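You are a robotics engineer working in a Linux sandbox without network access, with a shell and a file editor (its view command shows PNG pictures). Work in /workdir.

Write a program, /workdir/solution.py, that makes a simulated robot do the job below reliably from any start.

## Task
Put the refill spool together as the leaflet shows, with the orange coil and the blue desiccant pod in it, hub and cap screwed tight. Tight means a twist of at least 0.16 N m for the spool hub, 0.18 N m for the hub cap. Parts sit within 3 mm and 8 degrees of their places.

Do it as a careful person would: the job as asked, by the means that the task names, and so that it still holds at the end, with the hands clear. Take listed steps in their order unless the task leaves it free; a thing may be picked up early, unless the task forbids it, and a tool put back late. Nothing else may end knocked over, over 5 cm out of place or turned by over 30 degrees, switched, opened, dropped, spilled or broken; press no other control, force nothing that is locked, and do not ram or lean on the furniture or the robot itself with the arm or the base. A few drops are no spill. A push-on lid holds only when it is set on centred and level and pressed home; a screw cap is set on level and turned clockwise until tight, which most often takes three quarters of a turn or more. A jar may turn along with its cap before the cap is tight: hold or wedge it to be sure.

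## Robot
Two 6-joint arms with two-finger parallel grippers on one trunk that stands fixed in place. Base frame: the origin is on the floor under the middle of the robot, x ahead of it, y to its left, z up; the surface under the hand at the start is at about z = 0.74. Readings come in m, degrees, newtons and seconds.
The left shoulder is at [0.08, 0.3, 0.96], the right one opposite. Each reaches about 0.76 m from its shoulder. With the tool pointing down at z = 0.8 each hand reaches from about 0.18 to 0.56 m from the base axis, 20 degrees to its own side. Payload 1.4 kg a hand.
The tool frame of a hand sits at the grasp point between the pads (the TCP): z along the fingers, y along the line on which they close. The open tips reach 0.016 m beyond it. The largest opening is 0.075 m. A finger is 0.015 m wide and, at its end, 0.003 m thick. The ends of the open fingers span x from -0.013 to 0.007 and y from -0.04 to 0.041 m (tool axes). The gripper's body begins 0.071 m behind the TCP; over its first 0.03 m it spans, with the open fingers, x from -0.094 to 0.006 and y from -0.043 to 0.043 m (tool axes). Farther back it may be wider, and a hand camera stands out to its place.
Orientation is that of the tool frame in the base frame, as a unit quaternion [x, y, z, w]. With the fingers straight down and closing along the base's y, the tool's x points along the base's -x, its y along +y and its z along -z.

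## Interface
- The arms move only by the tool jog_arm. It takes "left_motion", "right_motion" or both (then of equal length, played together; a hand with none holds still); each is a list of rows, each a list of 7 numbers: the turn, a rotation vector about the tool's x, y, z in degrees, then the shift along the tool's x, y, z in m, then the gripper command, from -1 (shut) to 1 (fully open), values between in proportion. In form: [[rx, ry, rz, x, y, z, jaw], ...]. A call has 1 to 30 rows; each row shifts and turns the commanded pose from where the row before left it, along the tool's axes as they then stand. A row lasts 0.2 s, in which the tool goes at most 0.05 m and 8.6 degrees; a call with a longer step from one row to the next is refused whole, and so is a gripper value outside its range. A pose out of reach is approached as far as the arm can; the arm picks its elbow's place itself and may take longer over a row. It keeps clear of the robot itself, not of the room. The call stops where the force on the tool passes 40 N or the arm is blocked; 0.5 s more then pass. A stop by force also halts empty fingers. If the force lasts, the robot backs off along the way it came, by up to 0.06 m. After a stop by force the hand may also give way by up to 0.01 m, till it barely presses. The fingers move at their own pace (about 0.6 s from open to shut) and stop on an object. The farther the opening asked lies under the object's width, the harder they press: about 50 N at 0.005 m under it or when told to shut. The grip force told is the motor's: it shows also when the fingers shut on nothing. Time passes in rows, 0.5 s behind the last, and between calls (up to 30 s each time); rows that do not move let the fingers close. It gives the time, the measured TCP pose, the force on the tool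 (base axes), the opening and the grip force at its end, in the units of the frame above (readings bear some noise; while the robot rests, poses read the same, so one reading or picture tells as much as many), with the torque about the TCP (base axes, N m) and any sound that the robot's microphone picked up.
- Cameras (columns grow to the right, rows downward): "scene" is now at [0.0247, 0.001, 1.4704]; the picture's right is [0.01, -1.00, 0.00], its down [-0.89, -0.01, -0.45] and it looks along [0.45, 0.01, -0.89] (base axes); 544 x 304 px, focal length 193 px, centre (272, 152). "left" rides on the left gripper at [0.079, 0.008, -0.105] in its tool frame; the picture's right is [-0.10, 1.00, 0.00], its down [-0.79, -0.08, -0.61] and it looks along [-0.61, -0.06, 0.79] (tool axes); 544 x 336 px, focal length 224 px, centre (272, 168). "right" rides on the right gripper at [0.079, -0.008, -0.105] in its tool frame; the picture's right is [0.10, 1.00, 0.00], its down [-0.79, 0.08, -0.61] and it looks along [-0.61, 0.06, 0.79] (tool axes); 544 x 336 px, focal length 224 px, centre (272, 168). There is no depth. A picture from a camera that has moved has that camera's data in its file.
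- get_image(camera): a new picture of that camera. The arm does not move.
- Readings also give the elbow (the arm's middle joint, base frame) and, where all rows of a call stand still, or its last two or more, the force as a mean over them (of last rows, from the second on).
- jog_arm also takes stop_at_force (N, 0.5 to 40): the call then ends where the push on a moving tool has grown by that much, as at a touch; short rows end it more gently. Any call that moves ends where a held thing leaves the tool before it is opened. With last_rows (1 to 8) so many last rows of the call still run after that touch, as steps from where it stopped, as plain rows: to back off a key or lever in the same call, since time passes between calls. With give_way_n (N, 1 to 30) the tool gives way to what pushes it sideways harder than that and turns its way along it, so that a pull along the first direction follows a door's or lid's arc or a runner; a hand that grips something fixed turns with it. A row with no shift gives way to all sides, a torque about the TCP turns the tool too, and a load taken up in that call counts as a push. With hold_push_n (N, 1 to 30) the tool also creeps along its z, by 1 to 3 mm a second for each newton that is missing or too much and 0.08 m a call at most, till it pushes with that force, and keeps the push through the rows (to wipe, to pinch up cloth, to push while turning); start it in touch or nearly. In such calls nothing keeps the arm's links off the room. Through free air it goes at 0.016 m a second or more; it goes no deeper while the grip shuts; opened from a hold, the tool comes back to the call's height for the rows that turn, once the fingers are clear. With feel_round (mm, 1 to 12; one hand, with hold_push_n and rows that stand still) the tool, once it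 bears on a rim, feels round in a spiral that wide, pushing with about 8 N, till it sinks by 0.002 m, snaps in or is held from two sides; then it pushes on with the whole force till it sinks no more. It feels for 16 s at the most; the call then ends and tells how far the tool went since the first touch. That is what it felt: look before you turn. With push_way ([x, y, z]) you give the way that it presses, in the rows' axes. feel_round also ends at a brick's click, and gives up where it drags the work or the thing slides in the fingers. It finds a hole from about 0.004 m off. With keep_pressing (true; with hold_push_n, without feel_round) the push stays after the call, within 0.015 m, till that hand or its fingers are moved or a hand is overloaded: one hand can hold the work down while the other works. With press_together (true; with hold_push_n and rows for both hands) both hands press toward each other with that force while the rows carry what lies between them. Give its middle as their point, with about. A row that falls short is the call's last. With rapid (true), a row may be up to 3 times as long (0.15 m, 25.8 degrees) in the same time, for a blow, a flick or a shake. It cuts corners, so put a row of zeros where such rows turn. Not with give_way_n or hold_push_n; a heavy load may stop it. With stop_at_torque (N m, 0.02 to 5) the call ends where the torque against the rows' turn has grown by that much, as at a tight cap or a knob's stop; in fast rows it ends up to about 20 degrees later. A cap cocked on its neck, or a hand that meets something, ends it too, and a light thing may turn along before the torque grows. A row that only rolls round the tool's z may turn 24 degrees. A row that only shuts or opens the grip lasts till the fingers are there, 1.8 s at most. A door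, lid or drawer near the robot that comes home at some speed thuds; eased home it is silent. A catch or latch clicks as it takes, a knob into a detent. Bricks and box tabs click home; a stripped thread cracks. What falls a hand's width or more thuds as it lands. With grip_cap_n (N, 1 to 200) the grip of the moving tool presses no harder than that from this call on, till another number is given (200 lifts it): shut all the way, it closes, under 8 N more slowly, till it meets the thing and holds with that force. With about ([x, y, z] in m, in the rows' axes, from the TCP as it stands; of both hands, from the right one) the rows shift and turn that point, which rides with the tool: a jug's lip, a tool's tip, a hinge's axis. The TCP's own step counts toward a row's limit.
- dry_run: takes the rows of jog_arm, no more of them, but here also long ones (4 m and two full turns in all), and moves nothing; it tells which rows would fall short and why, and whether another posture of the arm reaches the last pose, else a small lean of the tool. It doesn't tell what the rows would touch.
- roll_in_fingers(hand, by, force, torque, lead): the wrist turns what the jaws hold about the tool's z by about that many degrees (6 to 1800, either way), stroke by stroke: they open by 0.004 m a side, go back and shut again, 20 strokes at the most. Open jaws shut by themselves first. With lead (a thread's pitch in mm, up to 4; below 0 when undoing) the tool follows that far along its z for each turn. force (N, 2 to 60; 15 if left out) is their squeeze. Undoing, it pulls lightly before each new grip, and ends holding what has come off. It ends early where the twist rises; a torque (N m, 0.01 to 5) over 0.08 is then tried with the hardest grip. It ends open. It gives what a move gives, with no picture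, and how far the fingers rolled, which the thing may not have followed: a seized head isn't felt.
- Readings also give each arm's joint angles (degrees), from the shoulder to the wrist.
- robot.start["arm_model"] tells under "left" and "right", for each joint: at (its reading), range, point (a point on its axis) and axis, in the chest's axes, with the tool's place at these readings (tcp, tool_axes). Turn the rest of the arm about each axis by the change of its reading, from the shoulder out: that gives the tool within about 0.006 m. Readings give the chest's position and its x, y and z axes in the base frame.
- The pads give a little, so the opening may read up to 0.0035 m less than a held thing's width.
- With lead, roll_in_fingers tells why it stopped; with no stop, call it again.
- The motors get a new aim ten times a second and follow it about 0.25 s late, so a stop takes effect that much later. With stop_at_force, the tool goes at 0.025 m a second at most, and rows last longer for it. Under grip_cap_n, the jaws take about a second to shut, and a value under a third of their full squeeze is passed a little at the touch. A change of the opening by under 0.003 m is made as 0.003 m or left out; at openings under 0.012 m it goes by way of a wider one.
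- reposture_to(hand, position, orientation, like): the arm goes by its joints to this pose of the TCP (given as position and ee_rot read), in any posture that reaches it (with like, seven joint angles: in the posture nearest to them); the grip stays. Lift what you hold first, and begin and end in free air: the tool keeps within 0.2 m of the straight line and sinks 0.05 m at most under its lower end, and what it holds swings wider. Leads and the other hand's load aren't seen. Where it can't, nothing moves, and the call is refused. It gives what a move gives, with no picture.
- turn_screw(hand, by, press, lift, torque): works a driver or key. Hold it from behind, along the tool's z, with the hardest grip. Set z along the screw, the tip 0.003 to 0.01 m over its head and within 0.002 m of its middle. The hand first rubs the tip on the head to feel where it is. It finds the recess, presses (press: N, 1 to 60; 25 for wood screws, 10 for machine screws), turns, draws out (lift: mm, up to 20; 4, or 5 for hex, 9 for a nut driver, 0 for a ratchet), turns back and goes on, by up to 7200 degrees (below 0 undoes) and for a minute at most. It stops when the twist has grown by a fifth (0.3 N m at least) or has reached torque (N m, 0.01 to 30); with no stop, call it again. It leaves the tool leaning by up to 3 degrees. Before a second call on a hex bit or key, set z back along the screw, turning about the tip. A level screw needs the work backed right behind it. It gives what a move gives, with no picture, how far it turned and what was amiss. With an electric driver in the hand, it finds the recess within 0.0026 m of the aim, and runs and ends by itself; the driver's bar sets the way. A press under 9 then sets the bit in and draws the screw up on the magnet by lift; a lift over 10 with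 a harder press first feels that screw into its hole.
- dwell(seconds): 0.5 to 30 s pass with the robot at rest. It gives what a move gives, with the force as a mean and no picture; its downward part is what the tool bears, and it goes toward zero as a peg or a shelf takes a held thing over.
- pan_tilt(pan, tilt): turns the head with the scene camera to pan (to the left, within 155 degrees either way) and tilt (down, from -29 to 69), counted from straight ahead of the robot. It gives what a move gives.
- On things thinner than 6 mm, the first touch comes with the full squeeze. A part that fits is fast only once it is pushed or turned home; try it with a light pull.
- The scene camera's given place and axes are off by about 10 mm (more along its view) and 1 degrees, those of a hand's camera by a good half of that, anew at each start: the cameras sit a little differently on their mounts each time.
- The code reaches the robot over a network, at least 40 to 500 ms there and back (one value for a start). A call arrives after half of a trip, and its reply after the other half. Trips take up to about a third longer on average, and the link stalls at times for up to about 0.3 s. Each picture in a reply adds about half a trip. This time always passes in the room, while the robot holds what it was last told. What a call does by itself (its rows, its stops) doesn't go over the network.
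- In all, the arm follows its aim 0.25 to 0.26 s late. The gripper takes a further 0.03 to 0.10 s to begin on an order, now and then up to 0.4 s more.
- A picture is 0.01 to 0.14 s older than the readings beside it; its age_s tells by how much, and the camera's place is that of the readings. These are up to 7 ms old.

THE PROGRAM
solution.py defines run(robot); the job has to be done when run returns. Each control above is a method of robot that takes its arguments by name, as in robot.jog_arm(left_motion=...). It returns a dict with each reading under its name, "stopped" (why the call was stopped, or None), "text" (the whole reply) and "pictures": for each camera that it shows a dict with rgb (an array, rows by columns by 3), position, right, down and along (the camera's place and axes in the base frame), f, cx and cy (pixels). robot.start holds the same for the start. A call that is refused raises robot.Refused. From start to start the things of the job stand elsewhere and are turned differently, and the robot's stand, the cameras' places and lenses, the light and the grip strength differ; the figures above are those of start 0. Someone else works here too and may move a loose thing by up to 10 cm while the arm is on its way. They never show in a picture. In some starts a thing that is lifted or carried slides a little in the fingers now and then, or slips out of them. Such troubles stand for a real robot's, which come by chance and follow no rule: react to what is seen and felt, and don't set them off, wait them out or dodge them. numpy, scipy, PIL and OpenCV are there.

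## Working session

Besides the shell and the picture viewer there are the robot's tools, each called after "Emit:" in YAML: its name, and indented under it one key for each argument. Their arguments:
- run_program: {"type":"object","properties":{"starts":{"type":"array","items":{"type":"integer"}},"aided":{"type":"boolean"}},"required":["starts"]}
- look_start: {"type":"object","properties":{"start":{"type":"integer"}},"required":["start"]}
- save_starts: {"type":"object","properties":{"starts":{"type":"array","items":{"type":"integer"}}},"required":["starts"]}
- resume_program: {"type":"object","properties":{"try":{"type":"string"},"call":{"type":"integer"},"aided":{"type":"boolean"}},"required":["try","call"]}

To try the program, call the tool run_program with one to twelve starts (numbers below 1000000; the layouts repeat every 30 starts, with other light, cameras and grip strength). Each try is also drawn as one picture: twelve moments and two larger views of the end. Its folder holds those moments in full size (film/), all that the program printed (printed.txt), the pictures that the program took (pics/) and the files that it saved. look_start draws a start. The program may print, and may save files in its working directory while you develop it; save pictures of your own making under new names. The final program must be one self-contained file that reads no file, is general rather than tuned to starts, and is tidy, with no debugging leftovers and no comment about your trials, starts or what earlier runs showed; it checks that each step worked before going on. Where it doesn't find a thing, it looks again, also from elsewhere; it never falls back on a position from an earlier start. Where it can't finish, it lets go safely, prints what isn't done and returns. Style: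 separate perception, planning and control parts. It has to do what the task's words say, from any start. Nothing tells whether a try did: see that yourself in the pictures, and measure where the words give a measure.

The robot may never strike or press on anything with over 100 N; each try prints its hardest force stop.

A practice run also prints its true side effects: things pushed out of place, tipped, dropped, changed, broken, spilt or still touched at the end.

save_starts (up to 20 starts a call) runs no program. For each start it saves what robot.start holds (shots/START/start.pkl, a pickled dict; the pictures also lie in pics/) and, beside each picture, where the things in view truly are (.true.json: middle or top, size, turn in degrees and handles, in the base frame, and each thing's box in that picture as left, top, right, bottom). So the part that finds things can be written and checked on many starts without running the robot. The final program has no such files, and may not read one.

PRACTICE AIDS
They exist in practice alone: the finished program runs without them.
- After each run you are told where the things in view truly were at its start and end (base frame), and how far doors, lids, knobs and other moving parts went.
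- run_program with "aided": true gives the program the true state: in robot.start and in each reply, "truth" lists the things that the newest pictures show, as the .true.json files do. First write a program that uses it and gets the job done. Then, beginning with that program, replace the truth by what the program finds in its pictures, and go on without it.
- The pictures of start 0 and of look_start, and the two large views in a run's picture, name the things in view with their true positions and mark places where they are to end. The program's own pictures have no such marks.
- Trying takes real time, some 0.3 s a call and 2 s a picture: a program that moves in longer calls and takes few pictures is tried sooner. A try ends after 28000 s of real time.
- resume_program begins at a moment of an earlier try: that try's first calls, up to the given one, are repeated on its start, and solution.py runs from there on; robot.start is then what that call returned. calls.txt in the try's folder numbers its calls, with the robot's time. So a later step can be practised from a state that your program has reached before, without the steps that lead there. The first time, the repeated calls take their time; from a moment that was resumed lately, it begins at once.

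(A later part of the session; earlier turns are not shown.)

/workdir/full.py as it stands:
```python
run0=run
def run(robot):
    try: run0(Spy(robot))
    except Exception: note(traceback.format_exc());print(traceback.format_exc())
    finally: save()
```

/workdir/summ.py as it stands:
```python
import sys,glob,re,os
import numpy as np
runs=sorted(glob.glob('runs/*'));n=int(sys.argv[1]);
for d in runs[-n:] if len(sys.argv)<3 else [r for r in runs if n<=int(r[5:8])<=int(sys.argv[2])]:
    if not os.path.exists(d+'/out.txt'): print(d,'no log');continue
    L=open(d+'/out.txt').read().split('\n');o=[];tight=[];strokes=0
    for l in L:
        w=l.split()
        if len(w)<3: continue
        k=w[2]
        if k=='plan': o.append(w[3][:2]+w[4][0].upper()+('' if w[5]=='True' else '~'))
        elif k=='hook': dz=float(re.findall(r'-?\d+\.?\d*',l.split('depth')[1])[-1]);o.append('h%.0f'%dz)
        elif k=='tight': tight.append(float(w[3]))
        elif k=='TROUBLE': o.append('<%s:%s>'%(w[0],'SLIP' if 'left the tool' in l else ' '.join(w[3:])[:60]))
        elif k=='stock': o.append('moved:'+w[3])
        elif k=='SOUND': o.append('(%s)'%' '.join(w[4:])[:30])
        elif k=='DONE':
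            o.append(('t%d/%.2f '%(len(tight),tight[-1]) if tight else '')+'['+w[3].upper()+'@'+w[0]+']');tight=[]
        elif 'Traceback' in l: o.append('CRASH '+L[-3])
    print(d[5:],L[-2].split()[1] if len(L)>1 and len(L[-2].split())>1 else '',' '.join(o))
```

Emit:
run_program:
  starts: [2,5,6,7,8,9]
  aided: true

```text
start 2: the program ran to its end; ended at 503 s after 180 calls; force stops 0; side effects: none; picture: runs/031_start2/film.png
truly, at the start (base frame, m): spool base middle [0.361, -0.034, 0.748], turned 4.0 degrees; filament coil middle [0.511, 0.081, 0.757], turned -94.0 degrees; desiccant pod middle [0.413, -0.339, 0.765], turned -167.0 degrees; top flange middle [0.494, -0.21, 0.746], turned -93.0 degrees; spool hub middle [0.421, 0.352, 0.76], turned 110.0 degrees; hub cap middle [0.323, -0.176, 0.75], turned -67.0 degrees
truly, at the end (base frame, m): spool base middle [0.363, -0.035, 0.748], turned 4.0 degrees; filament coil middle [0.364, -0.035, 0.761], turned -114.0 degrees; desiccant pod middle [0.413, -0.339, 0.765], turned -167.0 degrees; top flange middle [0.494, -0.21, 0.746], turned -93.0 degrees; spool hub middle [0.491, 0.08, 0.767], turned 150.0 degrees; hub cap middle [0.323, -0.176, 0.75], turned -67.0 degrees
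Not fitted: hub, pod, flange, cap; no hand gets near enough to look.

start 5: the program ran to its end; ended at 1503 s after 732 calls; force stops 0; side effects: none; picture: runs/031_start5/film.png
truly, at the start (base frame, m): spool base middle [0.446, -0.135, 0.748], turned 64.0 degrees; filament coil middle [0.343, 0.08, 0.757], turned 110.0 degrees; desiccant pod middle [0.567, -0.157, 0.765], turned 95.0 degrees; top flange middle [0.48, -0.324, 0.746], turned -2.0 degrees; spool hub middle [0.522, 0.196, 0.76], turned 147.0 degrees; hub cap middle [0.295, -0.258, 0.75], turned -75.0 degrees
truly, at the end (base frame, m): spool base middle [0.352, -0.115, 0.748], turned 61.0 degrees; filament coil middle [0.352, -0.115, 0.761], turned 76.0 degrees; top flange middle [0.352, -0.115, 0.784], turned 30.0 degrees; spool hub middle [0.352, -0.115, 0.775], turned -154.0 degrees; hub cap middle [0.352, -0.115, 0.8], turned -63.0 degrees
The spool is put together, with hub and cap screwed tight.

start 6: the program ran to its end; ended at 1778 s after 800 calls; force stops 0; side effects: none; picture: runs/031_start6/film.png
truly, at the start (base frame, m): spool base middle [0.368, 0.041, 0.748], turned -78.0 degrees; filament coil middle [0.5, 0.227, 0.757], turned 124.0 degrees; desiccant pod middle [0.561, -0.015, 0.765], turned 24.0 degrees; top flange middle [0.495, -0.186, 0.746], turned 118.0 degrees; spool hub middle [0.329, 0.187, 0.76], turned -38.0 degrees; hub cap middle [0.516, -0.378, 0.75], turned -15.0 degrees
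truly, at the end (base frame, m): spool base middle [0.471, 0.267, 0.748], turned -91.0 degrees; filament coil middle [0.471, 0.267, 0.761], turned 79.0 degrees; top flange middle [0.471, 0.267, 0.784], turned 157.0 degrees; hub cap middle [0.471, 0.267, 0.8], turned 7.0 degrees
Not fitted: cap; the spool is not to be found.

start 7: the program ran to its end; ended at 858 s after 436 calls; force stops 0; side effects: none; picture: runs/031_start7/film.png
truly, at the start (base frame, m): spool base middle [0.509, -0.065, 0.748], turned 38.0 degrees; filament coil middle [0.54, 0.208, 0.757], turned -51.0 degrees; desiccant pod middle [0.439, -0.191, 0.765], turned -163.0 degrees; top flange middle [0.423, -0.315, 0.746], turned 73.0 degrees; spool hub middle [0.385, 0.082, 0.76], turned 55.0 degrees; hub cap middle [0.366, -0.046, 0.75], turned 114.0 degrees; spool leaflet middle [0.743, -0.135, 0.873], turned -90.0 degrees
truly, at the end (base frame, m): spool base middle [0.49, -0.076, 0.748], turned 25.0 degrees; filament coil middle [0.49, -0.076, 0.761], turned -88.0 degrees; desiccant pod middle [0.49, -0.075, 0.782], turned -156.0 degrees; top flange middle [0.49, -0.076, 0.784], turned 94.0 degrees; spool hub middle [0.49, -0.076, 0.775], turned 108.0 degrees; hub cap middle [0.49, -0.076, 0.8], turned 78.0 degrees
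The spool is put together, with hub and cap screwed tight.

start 8: the program ran to its end; ended at 852 s after 427 calls; force stops 0; side effects: none; picture: runs/031_start8/film.png
truly, at the start (base frame, m): spool base middle [0.31, -0.01, 0.748], turned 97.0 degrees; filament coil middle [0.493, 0.02, 0.757], turned -31.0 degrees; desiccant pod middle [0.375, -0.15, 0.765], turned 54.0 degrees; top flange middle [0.528, -0.233, 0.746], turned 77.0 degrees; spool hub middle [0.368, 0.231, 0.76], turned -74.0 degrees; hub cap middle [0.338, -0.226, 0.75], turned 55.0 degrees
truly, at the end (base frame, m): spool base middle [0.323, -0.02, 0.748], turned 91.0 degrees; filament coil middle [0.323, -0.02, 0.761], turned -56.0 degrees; desiccant pod middle [0.322, -0.021, 0.782], turned 70.0 degrees; top flange middle [0.323, -0.02, 0.784], turned 114.0 degrees; spool hub middle [0.323, -0.02, 0.775], turned 124.0 degrees; hub cap middle [0.323, -0.02, 0.8], turned 67.0 degrees
The spool is put together, with hub and cap screwed tight.

start 9: the program ran to its end; ended at 264 s after 119 calls; force stops 0; side effects: none; picture: runs/031_start9/film.png
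truly, at the start (base frame, m): spool base middle [0.574, 0.053, 0.748], turned 5.0 degrees; filament coil middle [0.6, 0.239, 0.757], turned -22.0 degrees; desiccant pod middle [0.478, -0.297, 0.765], turned -94.0 degrees; top flange middle [0.543, -0.146, 0.746], turned 173.0 degrees; spool hub middle [0.377, 0.214, 0.76], turned -165.0 degrees; hub cap middle [0.373, 0.114, 0.75], turned 5.0 degrees
truly, at the end (base frame, m): spool base middle [0.575, 0.053, 0.748], turned 5.0 degrees; filament coil middle [0.6, 0.239, 0.757], turned -22.0 degrees; desiccant pod middle [0.478, -0.297, 0.765], turned -94.0 degrees; top flange middle [0.543, -0.146, 0.746], turned 173.0 degrees; spool hub middle [0.377, 0.214, 0.76], turned -165.0 degrees; hub cap middle [0.373, 0.114, 0.75], turned 5.0 degrees
Not fitted: base, coil, hub, pod, flange, cap; the fingers did not close on the base.
```

```bash
cd /workdir && python3 summ.py 6
```

```text
031_start2 496s [BASE@43] coL [COIL@69] huL~ huL moved:hub <108:no hand gets near enough to look> moved:hub moved:hub <119:no hand gets near enough to look> moved:hub moved:hub <130:no hand gets near enough to look> moved:hub moved:hub <142:no hand gets near enough to look> moved:hub <153:no hand gets near enough to look> moved:hub moved:hub <168:no hand gets near enough to look> moved:hub moved:hub <179:no hand gets near enough to look>
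031_start5 1497s baR <49:SLIP> baR <61:SLIP> baR <72:the fingers did not close on the base> baR [BASE@92] coR <107:SLIP> coR [COIL@135] huL~ huL h15 t5/0.48 [HUB@294] poR poR h1 h1 h0 h-0 <369:the pod does not go in> poR h11 [POD@417] flR <430:SLIP> flR <446:SLIP> <449:the flange has slipped from the fingers> flR h11 [FLANGE@490] caR h-0 h-1 h-1 h-1 <568:the cap does not go in> caR h6 t12/0.31 [CAP@731]
031_start6 1776s [BASE@43] coL [COIL@71] huL~ huR~ huR huR huR h11 t6/0.55 [HUB@265] poL h12 [POD@299] flR <313:SLIP> flR h11 [FLANGE@354] caR h7 <484:the cap does not sit in its place> caL <504:the spool is not where it was> <520:the spool is not to be found> <526:the spool is not to be found> <760:the cap does not get tight> caL <783:the spool is not where it was> <799:the spool is not to be found>
031_start7 850s [BASE@43] coL [COIL@66] huL~ huR h9 t4/0.51 [HUB@228] poR poR h11 [POD@262] flR h9 [FLANGE@294] caR h7 t2/0.41 [CAP@434]
031_start8 846s [BASE@43] coL coL coL coL coL [COIL@83] huR~ huL h13 t3/0.43 [HUB@244] poR poR h13 [POD@271] flR h12 [FLANGE@301] caR h7 t4/0.38 [CAP@426]
031_start9 254s baL <54:the fingers did not close on the base> baL <64:the fingers did not close on the base> baL <76:the fingers did not close on the base> baL <86:the fingers did not close on the base> baL <96:the fingers did not close on the base> baL <106:the fingers did not close on the base> baL <116:the fingers did not close on the base>
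```

```bash
cd /workdir && sed -n '/DONE coil/,/TROUBLE/p' runs/031_start2/out.txt | cut -c1-170; echo; head -24 runs/031_start9/out.txt | cut -c1-170
```

```text
69 173s DONE coil base [363. -35. 748.] y4.0 t0 coil [364. -35. 761.] y-114.0 t0 hub [421. 352. 760.] y110.0 t90 pod [ 413. -339.  765.] y-167.0 t0 flange [ 494. -210.  7
73 184s sight hub s0.91 n178 [  8.3 -15.1  22.1 -53.9 -19.5] at [416.7 355.7 762.2] err [-4.  4.  2.] tilt 90
75 188s sight hub s0.79 n91 [-0.   1.5 -1.1  0.2 -0.4] at [416.6 357.1 761. ] err [-4.  5.  1.] tilt 90
75 188s marks [np.float32(0.051759463), np.float32(0.0011195245)]
75 188s plan hub left False 1.4685 [ 34.  45.  22. -61. -38.  73.] [ -28.   33.   37. -126.   -2.   -1.]
78 196s sight hub s0.91 n108 [-0.6  4.3 -0.5  0.2  0.2] at [415.9 361.3 760.5] err [-5.  9.  1.] tilt 90
80 200s sight hub s0.84 n93 [ 0.2 -0.5 -1.2 -0.7 -0. ] at [416.4 360.9 759.3] err [-5.  9. -1.] tilt 90
84 208s grip hub [ 0.52 -0.31 -0.85] 0.0397 58.8
86 211s hold hub  s0.90 n60 [ 0.5  0.1  1.9 -0.6 -0.4] at [415.5 362.8 790.5] err [-5. 10. -0.] tilt 90
89 219s hold hub  s0.96 n64 [ 0.  -0.1  0.  -0.1 -0.2] at [489.   79.7 800.3] err [-2. -0. -1.] tilt 1
93 228s down hub [ 0.05 -0.   -2.69] [ 0.   -0.8  -0.42]
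96 234s plan hub left True 0.1629 [-28.  46.  -9. -58.  -1.  -2.] [-50.  39.   1. -61.  -1.   0.]
98 238s sight hub s0.66 n81 [-0.4  0.1 -1.2  0.5 -0.1] at [489.6  79.9 765.8] err [-1. -0. -1.] tilt 0
98 238s sight hub none
100 242s sight hub s0.51 n70 [-1.5  1.2 -0.8  0.2 -0.1] at [488.5  81.1 766.2] err [-2.  1. -1.] tilt 0
100 242s sight hub none
104 255s sight hub s0.50 n67 [-0.6  1.3 -0.7  0.1 -0. ] at [489.4  81.3 766.3] err [-2.  1. -1.] tilt 0
104 255s sight hub s0.84 n41 [466.7 113.8  20.4 -57.2  -3.8] at [954.9 220.8 760.3] err [464. 141.  -7.] tilt 0
106 261s stock hub [0.5  0.08] hub [491.  80. 767.] y150.0 t0
108 267s sight hub s0.82 n41 [451.7 113.2  21.2 -57.3  -0.8] at [947.3 220.1 761.1] err [456. 140.  -6.] tilt 0
108 267s TROUBLE no hand gets near enough to look

43 101s calibrated [18, 21] [1.8 3.1 4.8]
43 101s calibrated [21, 23] [1.9 3.4 5.2]
43 101s spots inf 0.556 [0.46 0.  ]
43 101s plan base left True 2.1014 [-25.  62. -26. -65.   1.   6.] [-36.  46.   6. -81.  -4.  -1.]
46 117s sight base s1.00 n136 [-0.7 -1.   1.2 -0.1 -0.1] at [582.6  54.6 749.7] err [9. 2. 2.] tilt 0
48 120s sight base s1.00 n121 [-0.1  0.9  0.4 -0.  -0.1] at [582.5  55.5 750. ] err [9. 3. 2.] tilt 0
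54 132s grip base [ 0.12 -0.77 -1.06] 0.0388 29.1
54 132s TROUBLE the fingers did not close on the base
58 139s sight base s1.00 n147 [ 2.1  3.9 -1.3  0.1  0.3] at [584.7  59.4 748.7] err [10.  4.  1.] tilt 0
58 139s spots inf 0.556 [0.46 0.  ]
58 139s plan base left True 2.0973 [-25.  62. -26. -65.   1.   6.] [-36.  46.   6. -81.  -4.  -1.]
60 144s sight base s1.00 n120 [-0.3 -0.1  1.   0.  -0.2] at [584.4  59.3 749.8] err [9. 4. 2.] tilt 0
62 147s sight base s1.00 n122 [ 0.3  0.6  0.6 -0.1 -0.2] at [584.7  59.9 750.3] err [10.  5.  2.] tilt 0
64 152s grip base [ 0.81  0.54 -1.47] 0.0388 29.2
64 152s TROUBLE the fingers did not close on the base
68 159s sight base s1.00 n146 [-0.2 -1.  -1.7  0.1  0.4] at [584.5  58.9 748.6] err [10.  5.  1.] tilt 0
68 159s spots inf 0.556 [0.46 0.  ]
68 159s plan base left True 2.0978 [-25.  62. -26. -65.   1.   6.] [-36.  46.   6. -81.  -4.  -1.]
70 163s sight base s1.00 n121 [-1.  -2.   1.   0.  -0.2] at [583.5  56.9 749.6] err [8. 3. 2.] tilt 0
72 167s sight base s1.00 n123 [-0.4  0.1  0.7 -0.1 -0.2] at [583.   57.1 750.3] err [8. 3. 2.] tilt 0
76 175s grip base [ 0.87 -0.27 -0.7 ] 0.0388 29.5
76 175s TROUBLE the fingers did not close on the base
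80 183s sight base s1.00 n147 [ 1.1  0.5 -1.6  0.   0.3] at [584.2  57.6 748.7] err [9. 4. 1.] tilt 0
80 183s spots inf 0.556 [0.46 0.  ]
```

```bash
cd /workdir && awk '$1>=470 && $1<=530' runs/031_start6/out.txt | grep -v "run " | cut -c1-170 | head -70
```

```text
473 1081s tight 0.2648 cap [366.  31. 800.] y25.0 t0 base [366.  31. 748.] y-85.0 t0
474 1082s tight 0.3654 cap [366.  31. 800.] y22.0 t0 base [366.  31. 748.] y-85.0 t0
475 1084s tight 0.3677 cap [366.  31. 800.] y18.0 t0 base [366.  31. 748.] y-85.0 t0
481 1093s sight base none
481 1093s sight coil none
481 1093s sight hub none
481 1093s sight flange s1.00 n102 [-0.3  1.3  1.3  0.1  0.1] at [366.7  34.1 785.3] err [1. 3. 1.] tilt 0
481 1093s sight cap s0.87 n77 [-2.5 -0.4  4.3 -0.   0. ] at [365.6  31.8 804.8] err [-0.  1.  5.] tilt 0
481 1093s sight cap SEAT s0.87 n77 [-1.6 -1.3  4.7 -0.9  0.5] at [365.5  31.6 805.2] err [-1.  1.  5.] tilt 0
484 1105s sight base s0.97 n64 [ 3.3 -1.1 -0.1 -0.1  0. ] at [368.3  32.8 748.4] err [2. 2. 0.] tilt 0
484 1105s sight coil s1.00 n34 [-0.5  3.8 -0.1 -0.   0. ] at [367.6  35.3 760.6] err [ 2.  3. -0.] tilt 0
484 1105s sight hub none
484 1105s sight flange s0.87 n103 [ 1.3 -0.6  0.8 -0.1  0.1] at [368.   33.5 784.8] err [2. 3. 1.] tilt 0
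484 1105s sight cap s0.93 n83 [-0.6  4.3  4.1 -0.1 -0.1] at [364.9  36.1 804.6] err [-1.  5.  5.] tilt 0
484 1105s sight cap SEAT s0.93 n83 [-3.   2.2  4.  -1.2 -1.6] at [364.9  36.2 804.5] err [-1.  5.  4.] tilt 0
484 1105s TROUBLE the cap does not sit in its place
486 1108s sight base s0.94 n63 [ 0.1  0.8 -0.3 -0.1  0. ] at [368.4  33.6 748.2] err [2. 3. 0.] tilt 0
486 1108s sight coil s0.94 n33 [0.1 0.8 0.1 0.  0. ] at [367.7  36.1 760.8] err [ 2.  4. -0.] tilt 0
486 1108s sight hub s0.35 n15 [12.1 -4.   2.2 -0.   0. ] at [381.1  29.3 777.2] err [15. -2.  2.] tilt 0
486 1108s sight flange s0.66 n98 [ 0.1  0.9  0.7 -0.1  0.1] at [368.1  34.4 784.7] err [2. 3. 1.] tilt 0
486 1108s sight cap SEAT s0.97 n86 [-2.5  1.8  3.5 -1.2 -0.8] at [365.6  36.5 804. ] err [-0.  6.  4.] tilt 0
488 1112s sight cap s1.00 n91 [ 2.7 -1.1  6.6  0.2 -1.4] at [367.4  35.  807.1] err [1. 4. 7.] tilt 0
490 1118s plan cap left True 0.1922 [-43.  30.  13. -62.   2.   3.] [-43.  32.  12. -62.   1.   2.]
492 1124s sight cap s1.00 n90 [-1.6  0.5 -1.8 -0.9  0.3] at [365.8  35.6 805.3] err [-0.  5.  5.] tilt 0
494 1128s sight cap s1.00 n89 [ 1.1  1.5 -1.5  0.2  0.9] at [367.1  37.1 803.8] err [1. 6. 4.] tilt 0
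500 1140s grip cap [-0.52  1.61 -1.67] 0.049 57.3
502 1143s hold cap  s0.90 n54 [-1.2 -0.4 -0.4 -1.3  1.3] at [359.7  44.5 820.3] err [2. 5. 3.] tilt 3
504 1146s hold cap  s0.93 n56 [-0.1 -0.   0.1 -0.8  0.3] at [358.1  42.1 820.6] err [1. 4. 4.] tilt 3
504 1146s sight base none
504 1146s sight coil s0.61 n22 [-4.8  3.7  0.8  0.1  0. ] at [362.9  39.8 761.5] err [  7.  -0. -16.] tilt 3
504 1146s sight hub none
504 1146s sight flange s0.40 n34 [ 5.5  5.1  3.5 -0.1 -0.3] at [373.5  39.4 787.5] err [ 17.   1. -13.] tilt 3
504 1146s sight flange SOUGHT none
504 1146s TROUBLE the spool is not where it was
507 1153s hold cap  s0.98 n60 [-0.6 -0.1 -0.3  0.5  3.4] at [381.6 179.8 801.1] err [-1.  8.  1.] tilt 0
511 1167s down cap [-44.24  26.1  -45.2 ] [ 44.39 -25.76  44.56]
516 1177s sight base none
516 1177s sight coil none
516 1177s sight hub none
516 1177s sight flange none
516 1177s sight flange SOUGHT s0.59 n77 [ 44.5 137.5   3.8  -1.2  -1.4] at [412.4 172.  787.8] err [-5.  4.  4.] tilt 0
518 1182s sight base none
518 1182s sight coil none
518 1182s sight hub none
518 1182s sight flange none
518 1182s sight flange SOUGHT s0.58 n70 [ 51.4 134.1   0.9  -0.2   0. ] at [419.5 168.5 784.9] err [2. 0. 1.] tilt 0
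520 1187s sight base none
520 1187s sight coil none
520 1187s sight hub none
520 1187s sight flange none
520 1187s sight flange SOUGHT s0.55 n74 [ 45.7 138.8   2.3  -1.1  -1.1] at [413.6 173.2 786.3] err [-3.  5.  2.] tilt 0
520 1187s TROUBLE the spool is not to be found
522 1191s sight base none
522 1191s sight coil none
522 1191s sight hub none
522 1191s sight flange none
522 1191s sight flange SOUGHT s0.59 n77 [ 45.1 138.3   3.5  -1.2  -1.3] at [413.1 172.8 787.5] err [-4.  5.  4.] tilt 0
524 1195s sight base none
524 1195s sight coil none
524 1195s sight hub none
524 1195s sight flange none
524 1195s sight flange SOUGHT s0.57 n67 [ 51.8 135.1   0.2  -0.1   0. ] at [419.8 169.4 784.2] err [3. 1. 0.] tilt 0
526 1200s sight base none
526 1200s sight coil none
526 1200s sight hub none
526 1200s sight flange none
526 1200s sight flange SOUGHT s0.54 n74 [ 45.8 139.5   2.2  -1.2  -1.1] at [413.8 174.  786.2] err [-3.  6.  2.] tilt 0
526 1200s TROUBLE the spool is not to be found
528 1204s sight base none
528 1204s sight coil none
```

```bash
cd /workdir && ls && wc -l src/*.py devlog.py full.py && cat src/a_head.py src/b_geom.py
```

```text
d2.py
dev.py
devlog.py
exp1.py
exp10.py
exp11.py
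exp2.py
exp3.py
exp4.py
exp5.py
exp6.py
exp7.py
exp8.py
exp9.py
full.py
kin.py
kin0.py
lib0.py
mk.sh
mont.py
pics
plot.py
runs
shots
solution.py
src
start0
summ.py
t1.py
t10.py
t2.py
t3.py
t4.py
t5.py
t6.py
t7.py
t8.py
t9.py
tmp
vis0.py
   30 src/a_head.py
  182 src/b_geom.py
  556 src/c_see.py
  281 src/d_plan.py
  182 src/e_ctrl.py
  601 src/f_job.py
   62 devlog.py
    5 full.py
 1899 total
"""Assemble the refill spool: base, coil, hub (screwed), pod, top flange, cap (screwed).

The file has five parts: geometry, perception, planning, control and the job itself.
Lengths are in metres, angles in radians, poses are 4 x 4 matrices in the base frame.
"""
from collections import namedtuple
from functools import cached_property
from itertools import product

import cv2
import numpy as np
from scipy import ndimage
from scipy.optimize import least_squares
from scipy.spatial.transform import Rotation

DEG = np.pi / 180
UP = np.array([0.0, 0.0, 1.0])
TABLE = 0.74
SIDES = ("left", "right")
SIGN = {"left": 1, "right": -1}


class Trouble(Exception):
    """A step did not work out."""


class OutOfReach(Trouble):
    """No arm gets to a place."""


# ======================================================================================
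# Geometry
# ======================================================================================

def unit(v):
    return v / np.linalg.norm(v, axis=-1, keepdims=True)


def wrap(angle):
    return (angle + np.pi) % (2 * np.pi) - np.pi


def turn(rotvec):
    return Rotation.from_rotvec(rotvec).as_matrix()


def turn_of(matrix):
    return Rotation.from_matrix(matrix).as_rotvec()


def about(axis, angle):
    """Rotation matrices about axis 0, 1 or 2 for an angle or an array of angles."""
    angle = np.asarray(angle, float)
    i, j = (axis + 1) % 3, (axis + 2) % 3
    matrix = np.zeros(angle.shape + (3, 3))
    matrix[..., axis, axis] = 1
    matrix[..., i, i] = matrix[..., j, j] = np.cos(angle)
    matrix[..., j, i] = np.sin(angle)
    matrix[..., i, j] = -np.sin(angle)
    return matrix


def frame(rotation=np.eye(3), position=(0, 0, 0)):
    rotation, position = np.asarray(rotation, float), np.asarray(position, float)
    pose = np.zeros(np.broadcast_shapes(rotation.shape[:-2], position.shape[:-1]) + (4, 4))
    pose[..., :3, :3], pose[..., :3, 3], pose[..., 3, 3] = rotation, position, 1
    return pose


def small_frame(six):
    """The pose with shift six[:3] and rotation vector six[3:]."""
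    return frame(turn(six[3:6]), six[:3])


def inverse(pose):
    return np.linalg.inv(pose)


def carry(pose, points):
    """Points given in a pose's own frame, seen from outside."""
    return points @ np.swapaxes(pose[..., :3, :3], -1, -2) + pose[..., None, :3, 3]


def shifted(pose, shift):
    return frame(pose[..., :3, :3], pose[..., :3, 3] + shift)


def raised(pose, height):
    return shifted(pose, height * UP)


def blend(a, b, share):
    rotation = a[:3, :3] @ turn(share * turn_of(a[:3, :3].T @ b[:3, :3]))
    return frame(rotation, a[:3, 3] + share * (b[:3, 3] - a[:3, 3]))


def apart(a, b):
    """Distance and angle between two poses."""
    return np.linalg.norm(a[:3, 3] - b[:3, 3]), np.linalg.norm(turn_of(a[:3, :3].T @ b[:3, :3]))


def swing(start, end):
    """The least rotation that takes one unit vector to another."""
    normal = np.cross(start, end)
    sine = np.linalg.norm(normal)
    if sine < 1e-9:
        return np.eye(3) if start @ end > 0 else about(0, np.pi)
    return turn(normal / sine * np.arctan2(sine, start @ end))


def tool_axes(yaw, lean):
    """Fingers down, facing along yaw and leaning forward (away from the camera) by lean."""
    return about(2, yaw) @ about(1, np.pi - np.asarray(lean, float))


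class Kinematics:
    """Closed-form kinematics of one arm, with angles counted from its square posture."""

    SQUARE = np.array([0, 0, 90, 90, 90, 0]) * DEG

    def __init__(self, model, chest):
        joints = [i for i, axis in enumerate(model["axis"]) if np.linalg.norm(axis) > 0.5]
        pose, points = frame(position=chest), []
        for i, square in zip(joints, self.SQUARE):
            point = np.array(model["point"][i])
            points.append(carry(pose, point[None])[0])
            rotation = turn(unit(np.array(model["axis"][i])) * (square - model["at"][i] * DEG))
            pose = pose @ frame(rotation, point - rotation @ point)
        tcp = carry(pose, np.array([model["tcp"]]))[0]
        self.root = np.append(points[0][:2], points[1][2])
        wrist = np.array([points[5][0], points[5][1], points[4][2]])
        self.links = np.diff([self.root, points[1], points[2], points[3], wrist], axis=0) * [1, 0, 1]
        self.hand = tool_axes(0, 0).T @ (tcp - wrist) * [1, 0, 1]
        self.limits = np.array([model["range"][i] for i in joints]) * DEG - self.SQUARE[:, None]
        self.straight = np.arctan2(self.links[2, 2], self.links[2, 0]) - np.pi / 2

    def _chain(self, q):
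        """Points on the six axes, the axes' directions and the tool pose."""
        q = np.asarray(q, float)
        plane = about(2, q[..., 0])
        pitches = np.cumsum(q[..., 1:4], axis=-1)
        turns = [plane] + [plane @ about(1, pitches[..., i]) for i in range(3)]
        points = [self.root + 0 * q[..., :3]]
        for rotation, link in zip(turns, self.links):
            points.append(points[-1] + rotation @ link)
        wrist = turns[3] @ about(0, q[..., 4])
        rotation = wrist @ about(2, q[..., 5]) @ tool_axes(0, 0)
        axes = [plane[..., 2]] + [plane[..., 1]] * 3 + [wrist[..., 0], wrist[..., 2]]
        return points + points[-1:], axes, frame(rotation, points[-1] + rotation @ self.hand)

    def forward(self, q):
        return self._chain(q)[2]

    def joint_torques(self, q, point, force, torque=np.zeros(3)):
        """What each joint has to give for a force at a point, and a torque."""
        points, axes, _ = self._chain(q)
        return np.array([a @ (np.cross(point - p, force) + torque) for p, a in zip(points, axes)])

    def backward(self, pose):
        """Joint angles for poses (elbow up); the elbow is straight where they are too far."""
        rotation = pose[..., :3, :3]
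        wrist = pose[..., :3, 3] - rotation @ self.hand - self.root
        heading = np.arctan2(wrist[..., 1], wrist[..., 0])
        local = about(2, -heading) @ rotation @ tool_axes(0, 0).T
        pitch = np.arctan2(local[..., 0, 2], local[..., 2, 2])
        tilt = -np.arcsin(np.clip(local[..., 1, 2], -1, 1))
        roll = np.arctan2(local[..., 1, 0], local[..., 1, 1])
        drop = about(1, pitch) @ self.links[3]
        out = np.hypot(wrist[..., 0], wrist[..., 1]) - self.links[0, 0] - drop[..., 0]
        up = wrist[..., 2] - drop[..., 2]
        upper, fore = np.linalg.norm(self.links[1:3], axis=1)
        bend = np.arccos(np.clip((out ** 2 + up ** 2 - upper ** 2 - fore ** 2) / (2 * upper * fore), -1, 1))
        shoulder = np.arctan2(out, up) - np.arctan2(fore * np.sin(bend), upper + fore * np.cos(bend))
        elbow = bend + self.straight
        return np.stack([heading, shoulder, elbow, pitch - shoulder - elbow, tilt, roll], axis=-1)

    def margin(self, q):
        """How far joint angles stay from their limits and from the stretched elbow."""
        to_limits = np.minimum(q - self.limits[:, 0], self.limits[:, 1] - q).min(axis=-1)
        return np.minimum(to_limits, 0.5 * (q[..., 2] - self.straight - 12 * DEG))


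class ArmModel:
    """Kinematics plus the errors of the readings: joint zeros, a misplaced root and hand."""

    SPREAD = np.concatenate([np.array([0.7, 1.2, 1.2, 3, 3, 3]) * DEG,
                             [0.012, 0.008, 0.008, 0.5 * DEG, 1.0 * DEG, 0.5 * DEG],
                             [0.001, 0.001, 0.003, 0.4 * DEG, 0.4 * DEG, 0.4 * DEG]])

    def __init__(self, kinematics, errors=np.zeros(18)):
        self.kinematics, self.errors = kinematics, errors
        root = frame(position=kinematics.root)
        self._root = root @ small_frame(errors[6:12]) @ inverse(root)
        self._hand = small_frame(errors[12:18])

    def forward(self, q):
        return self._root @ self.kinematics.forward(q + self.errors[:6]) @ self._hand

    def backward(self, pose):
        return self.kinematics.backward(inverse(self._root) @ pose @ inverse(self._hand)) - self.errors[:6]

    def margin(self, pose):
        """Room in the joints at tool poses; below zero they are out of reach."""
        q = self.backward(pose)
        return np.minimum(self.kinematics.margin(q), self.kinematics.margin(q + self.errors[:6]))

    def heading(self, point):
        """The direction in which the arm points to get to a place."""
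        way = np.asarray(point)[..., :2] - self.kinematics.root[:2]
        return np.arctan2(way[..., 1], way[..., 0])
```

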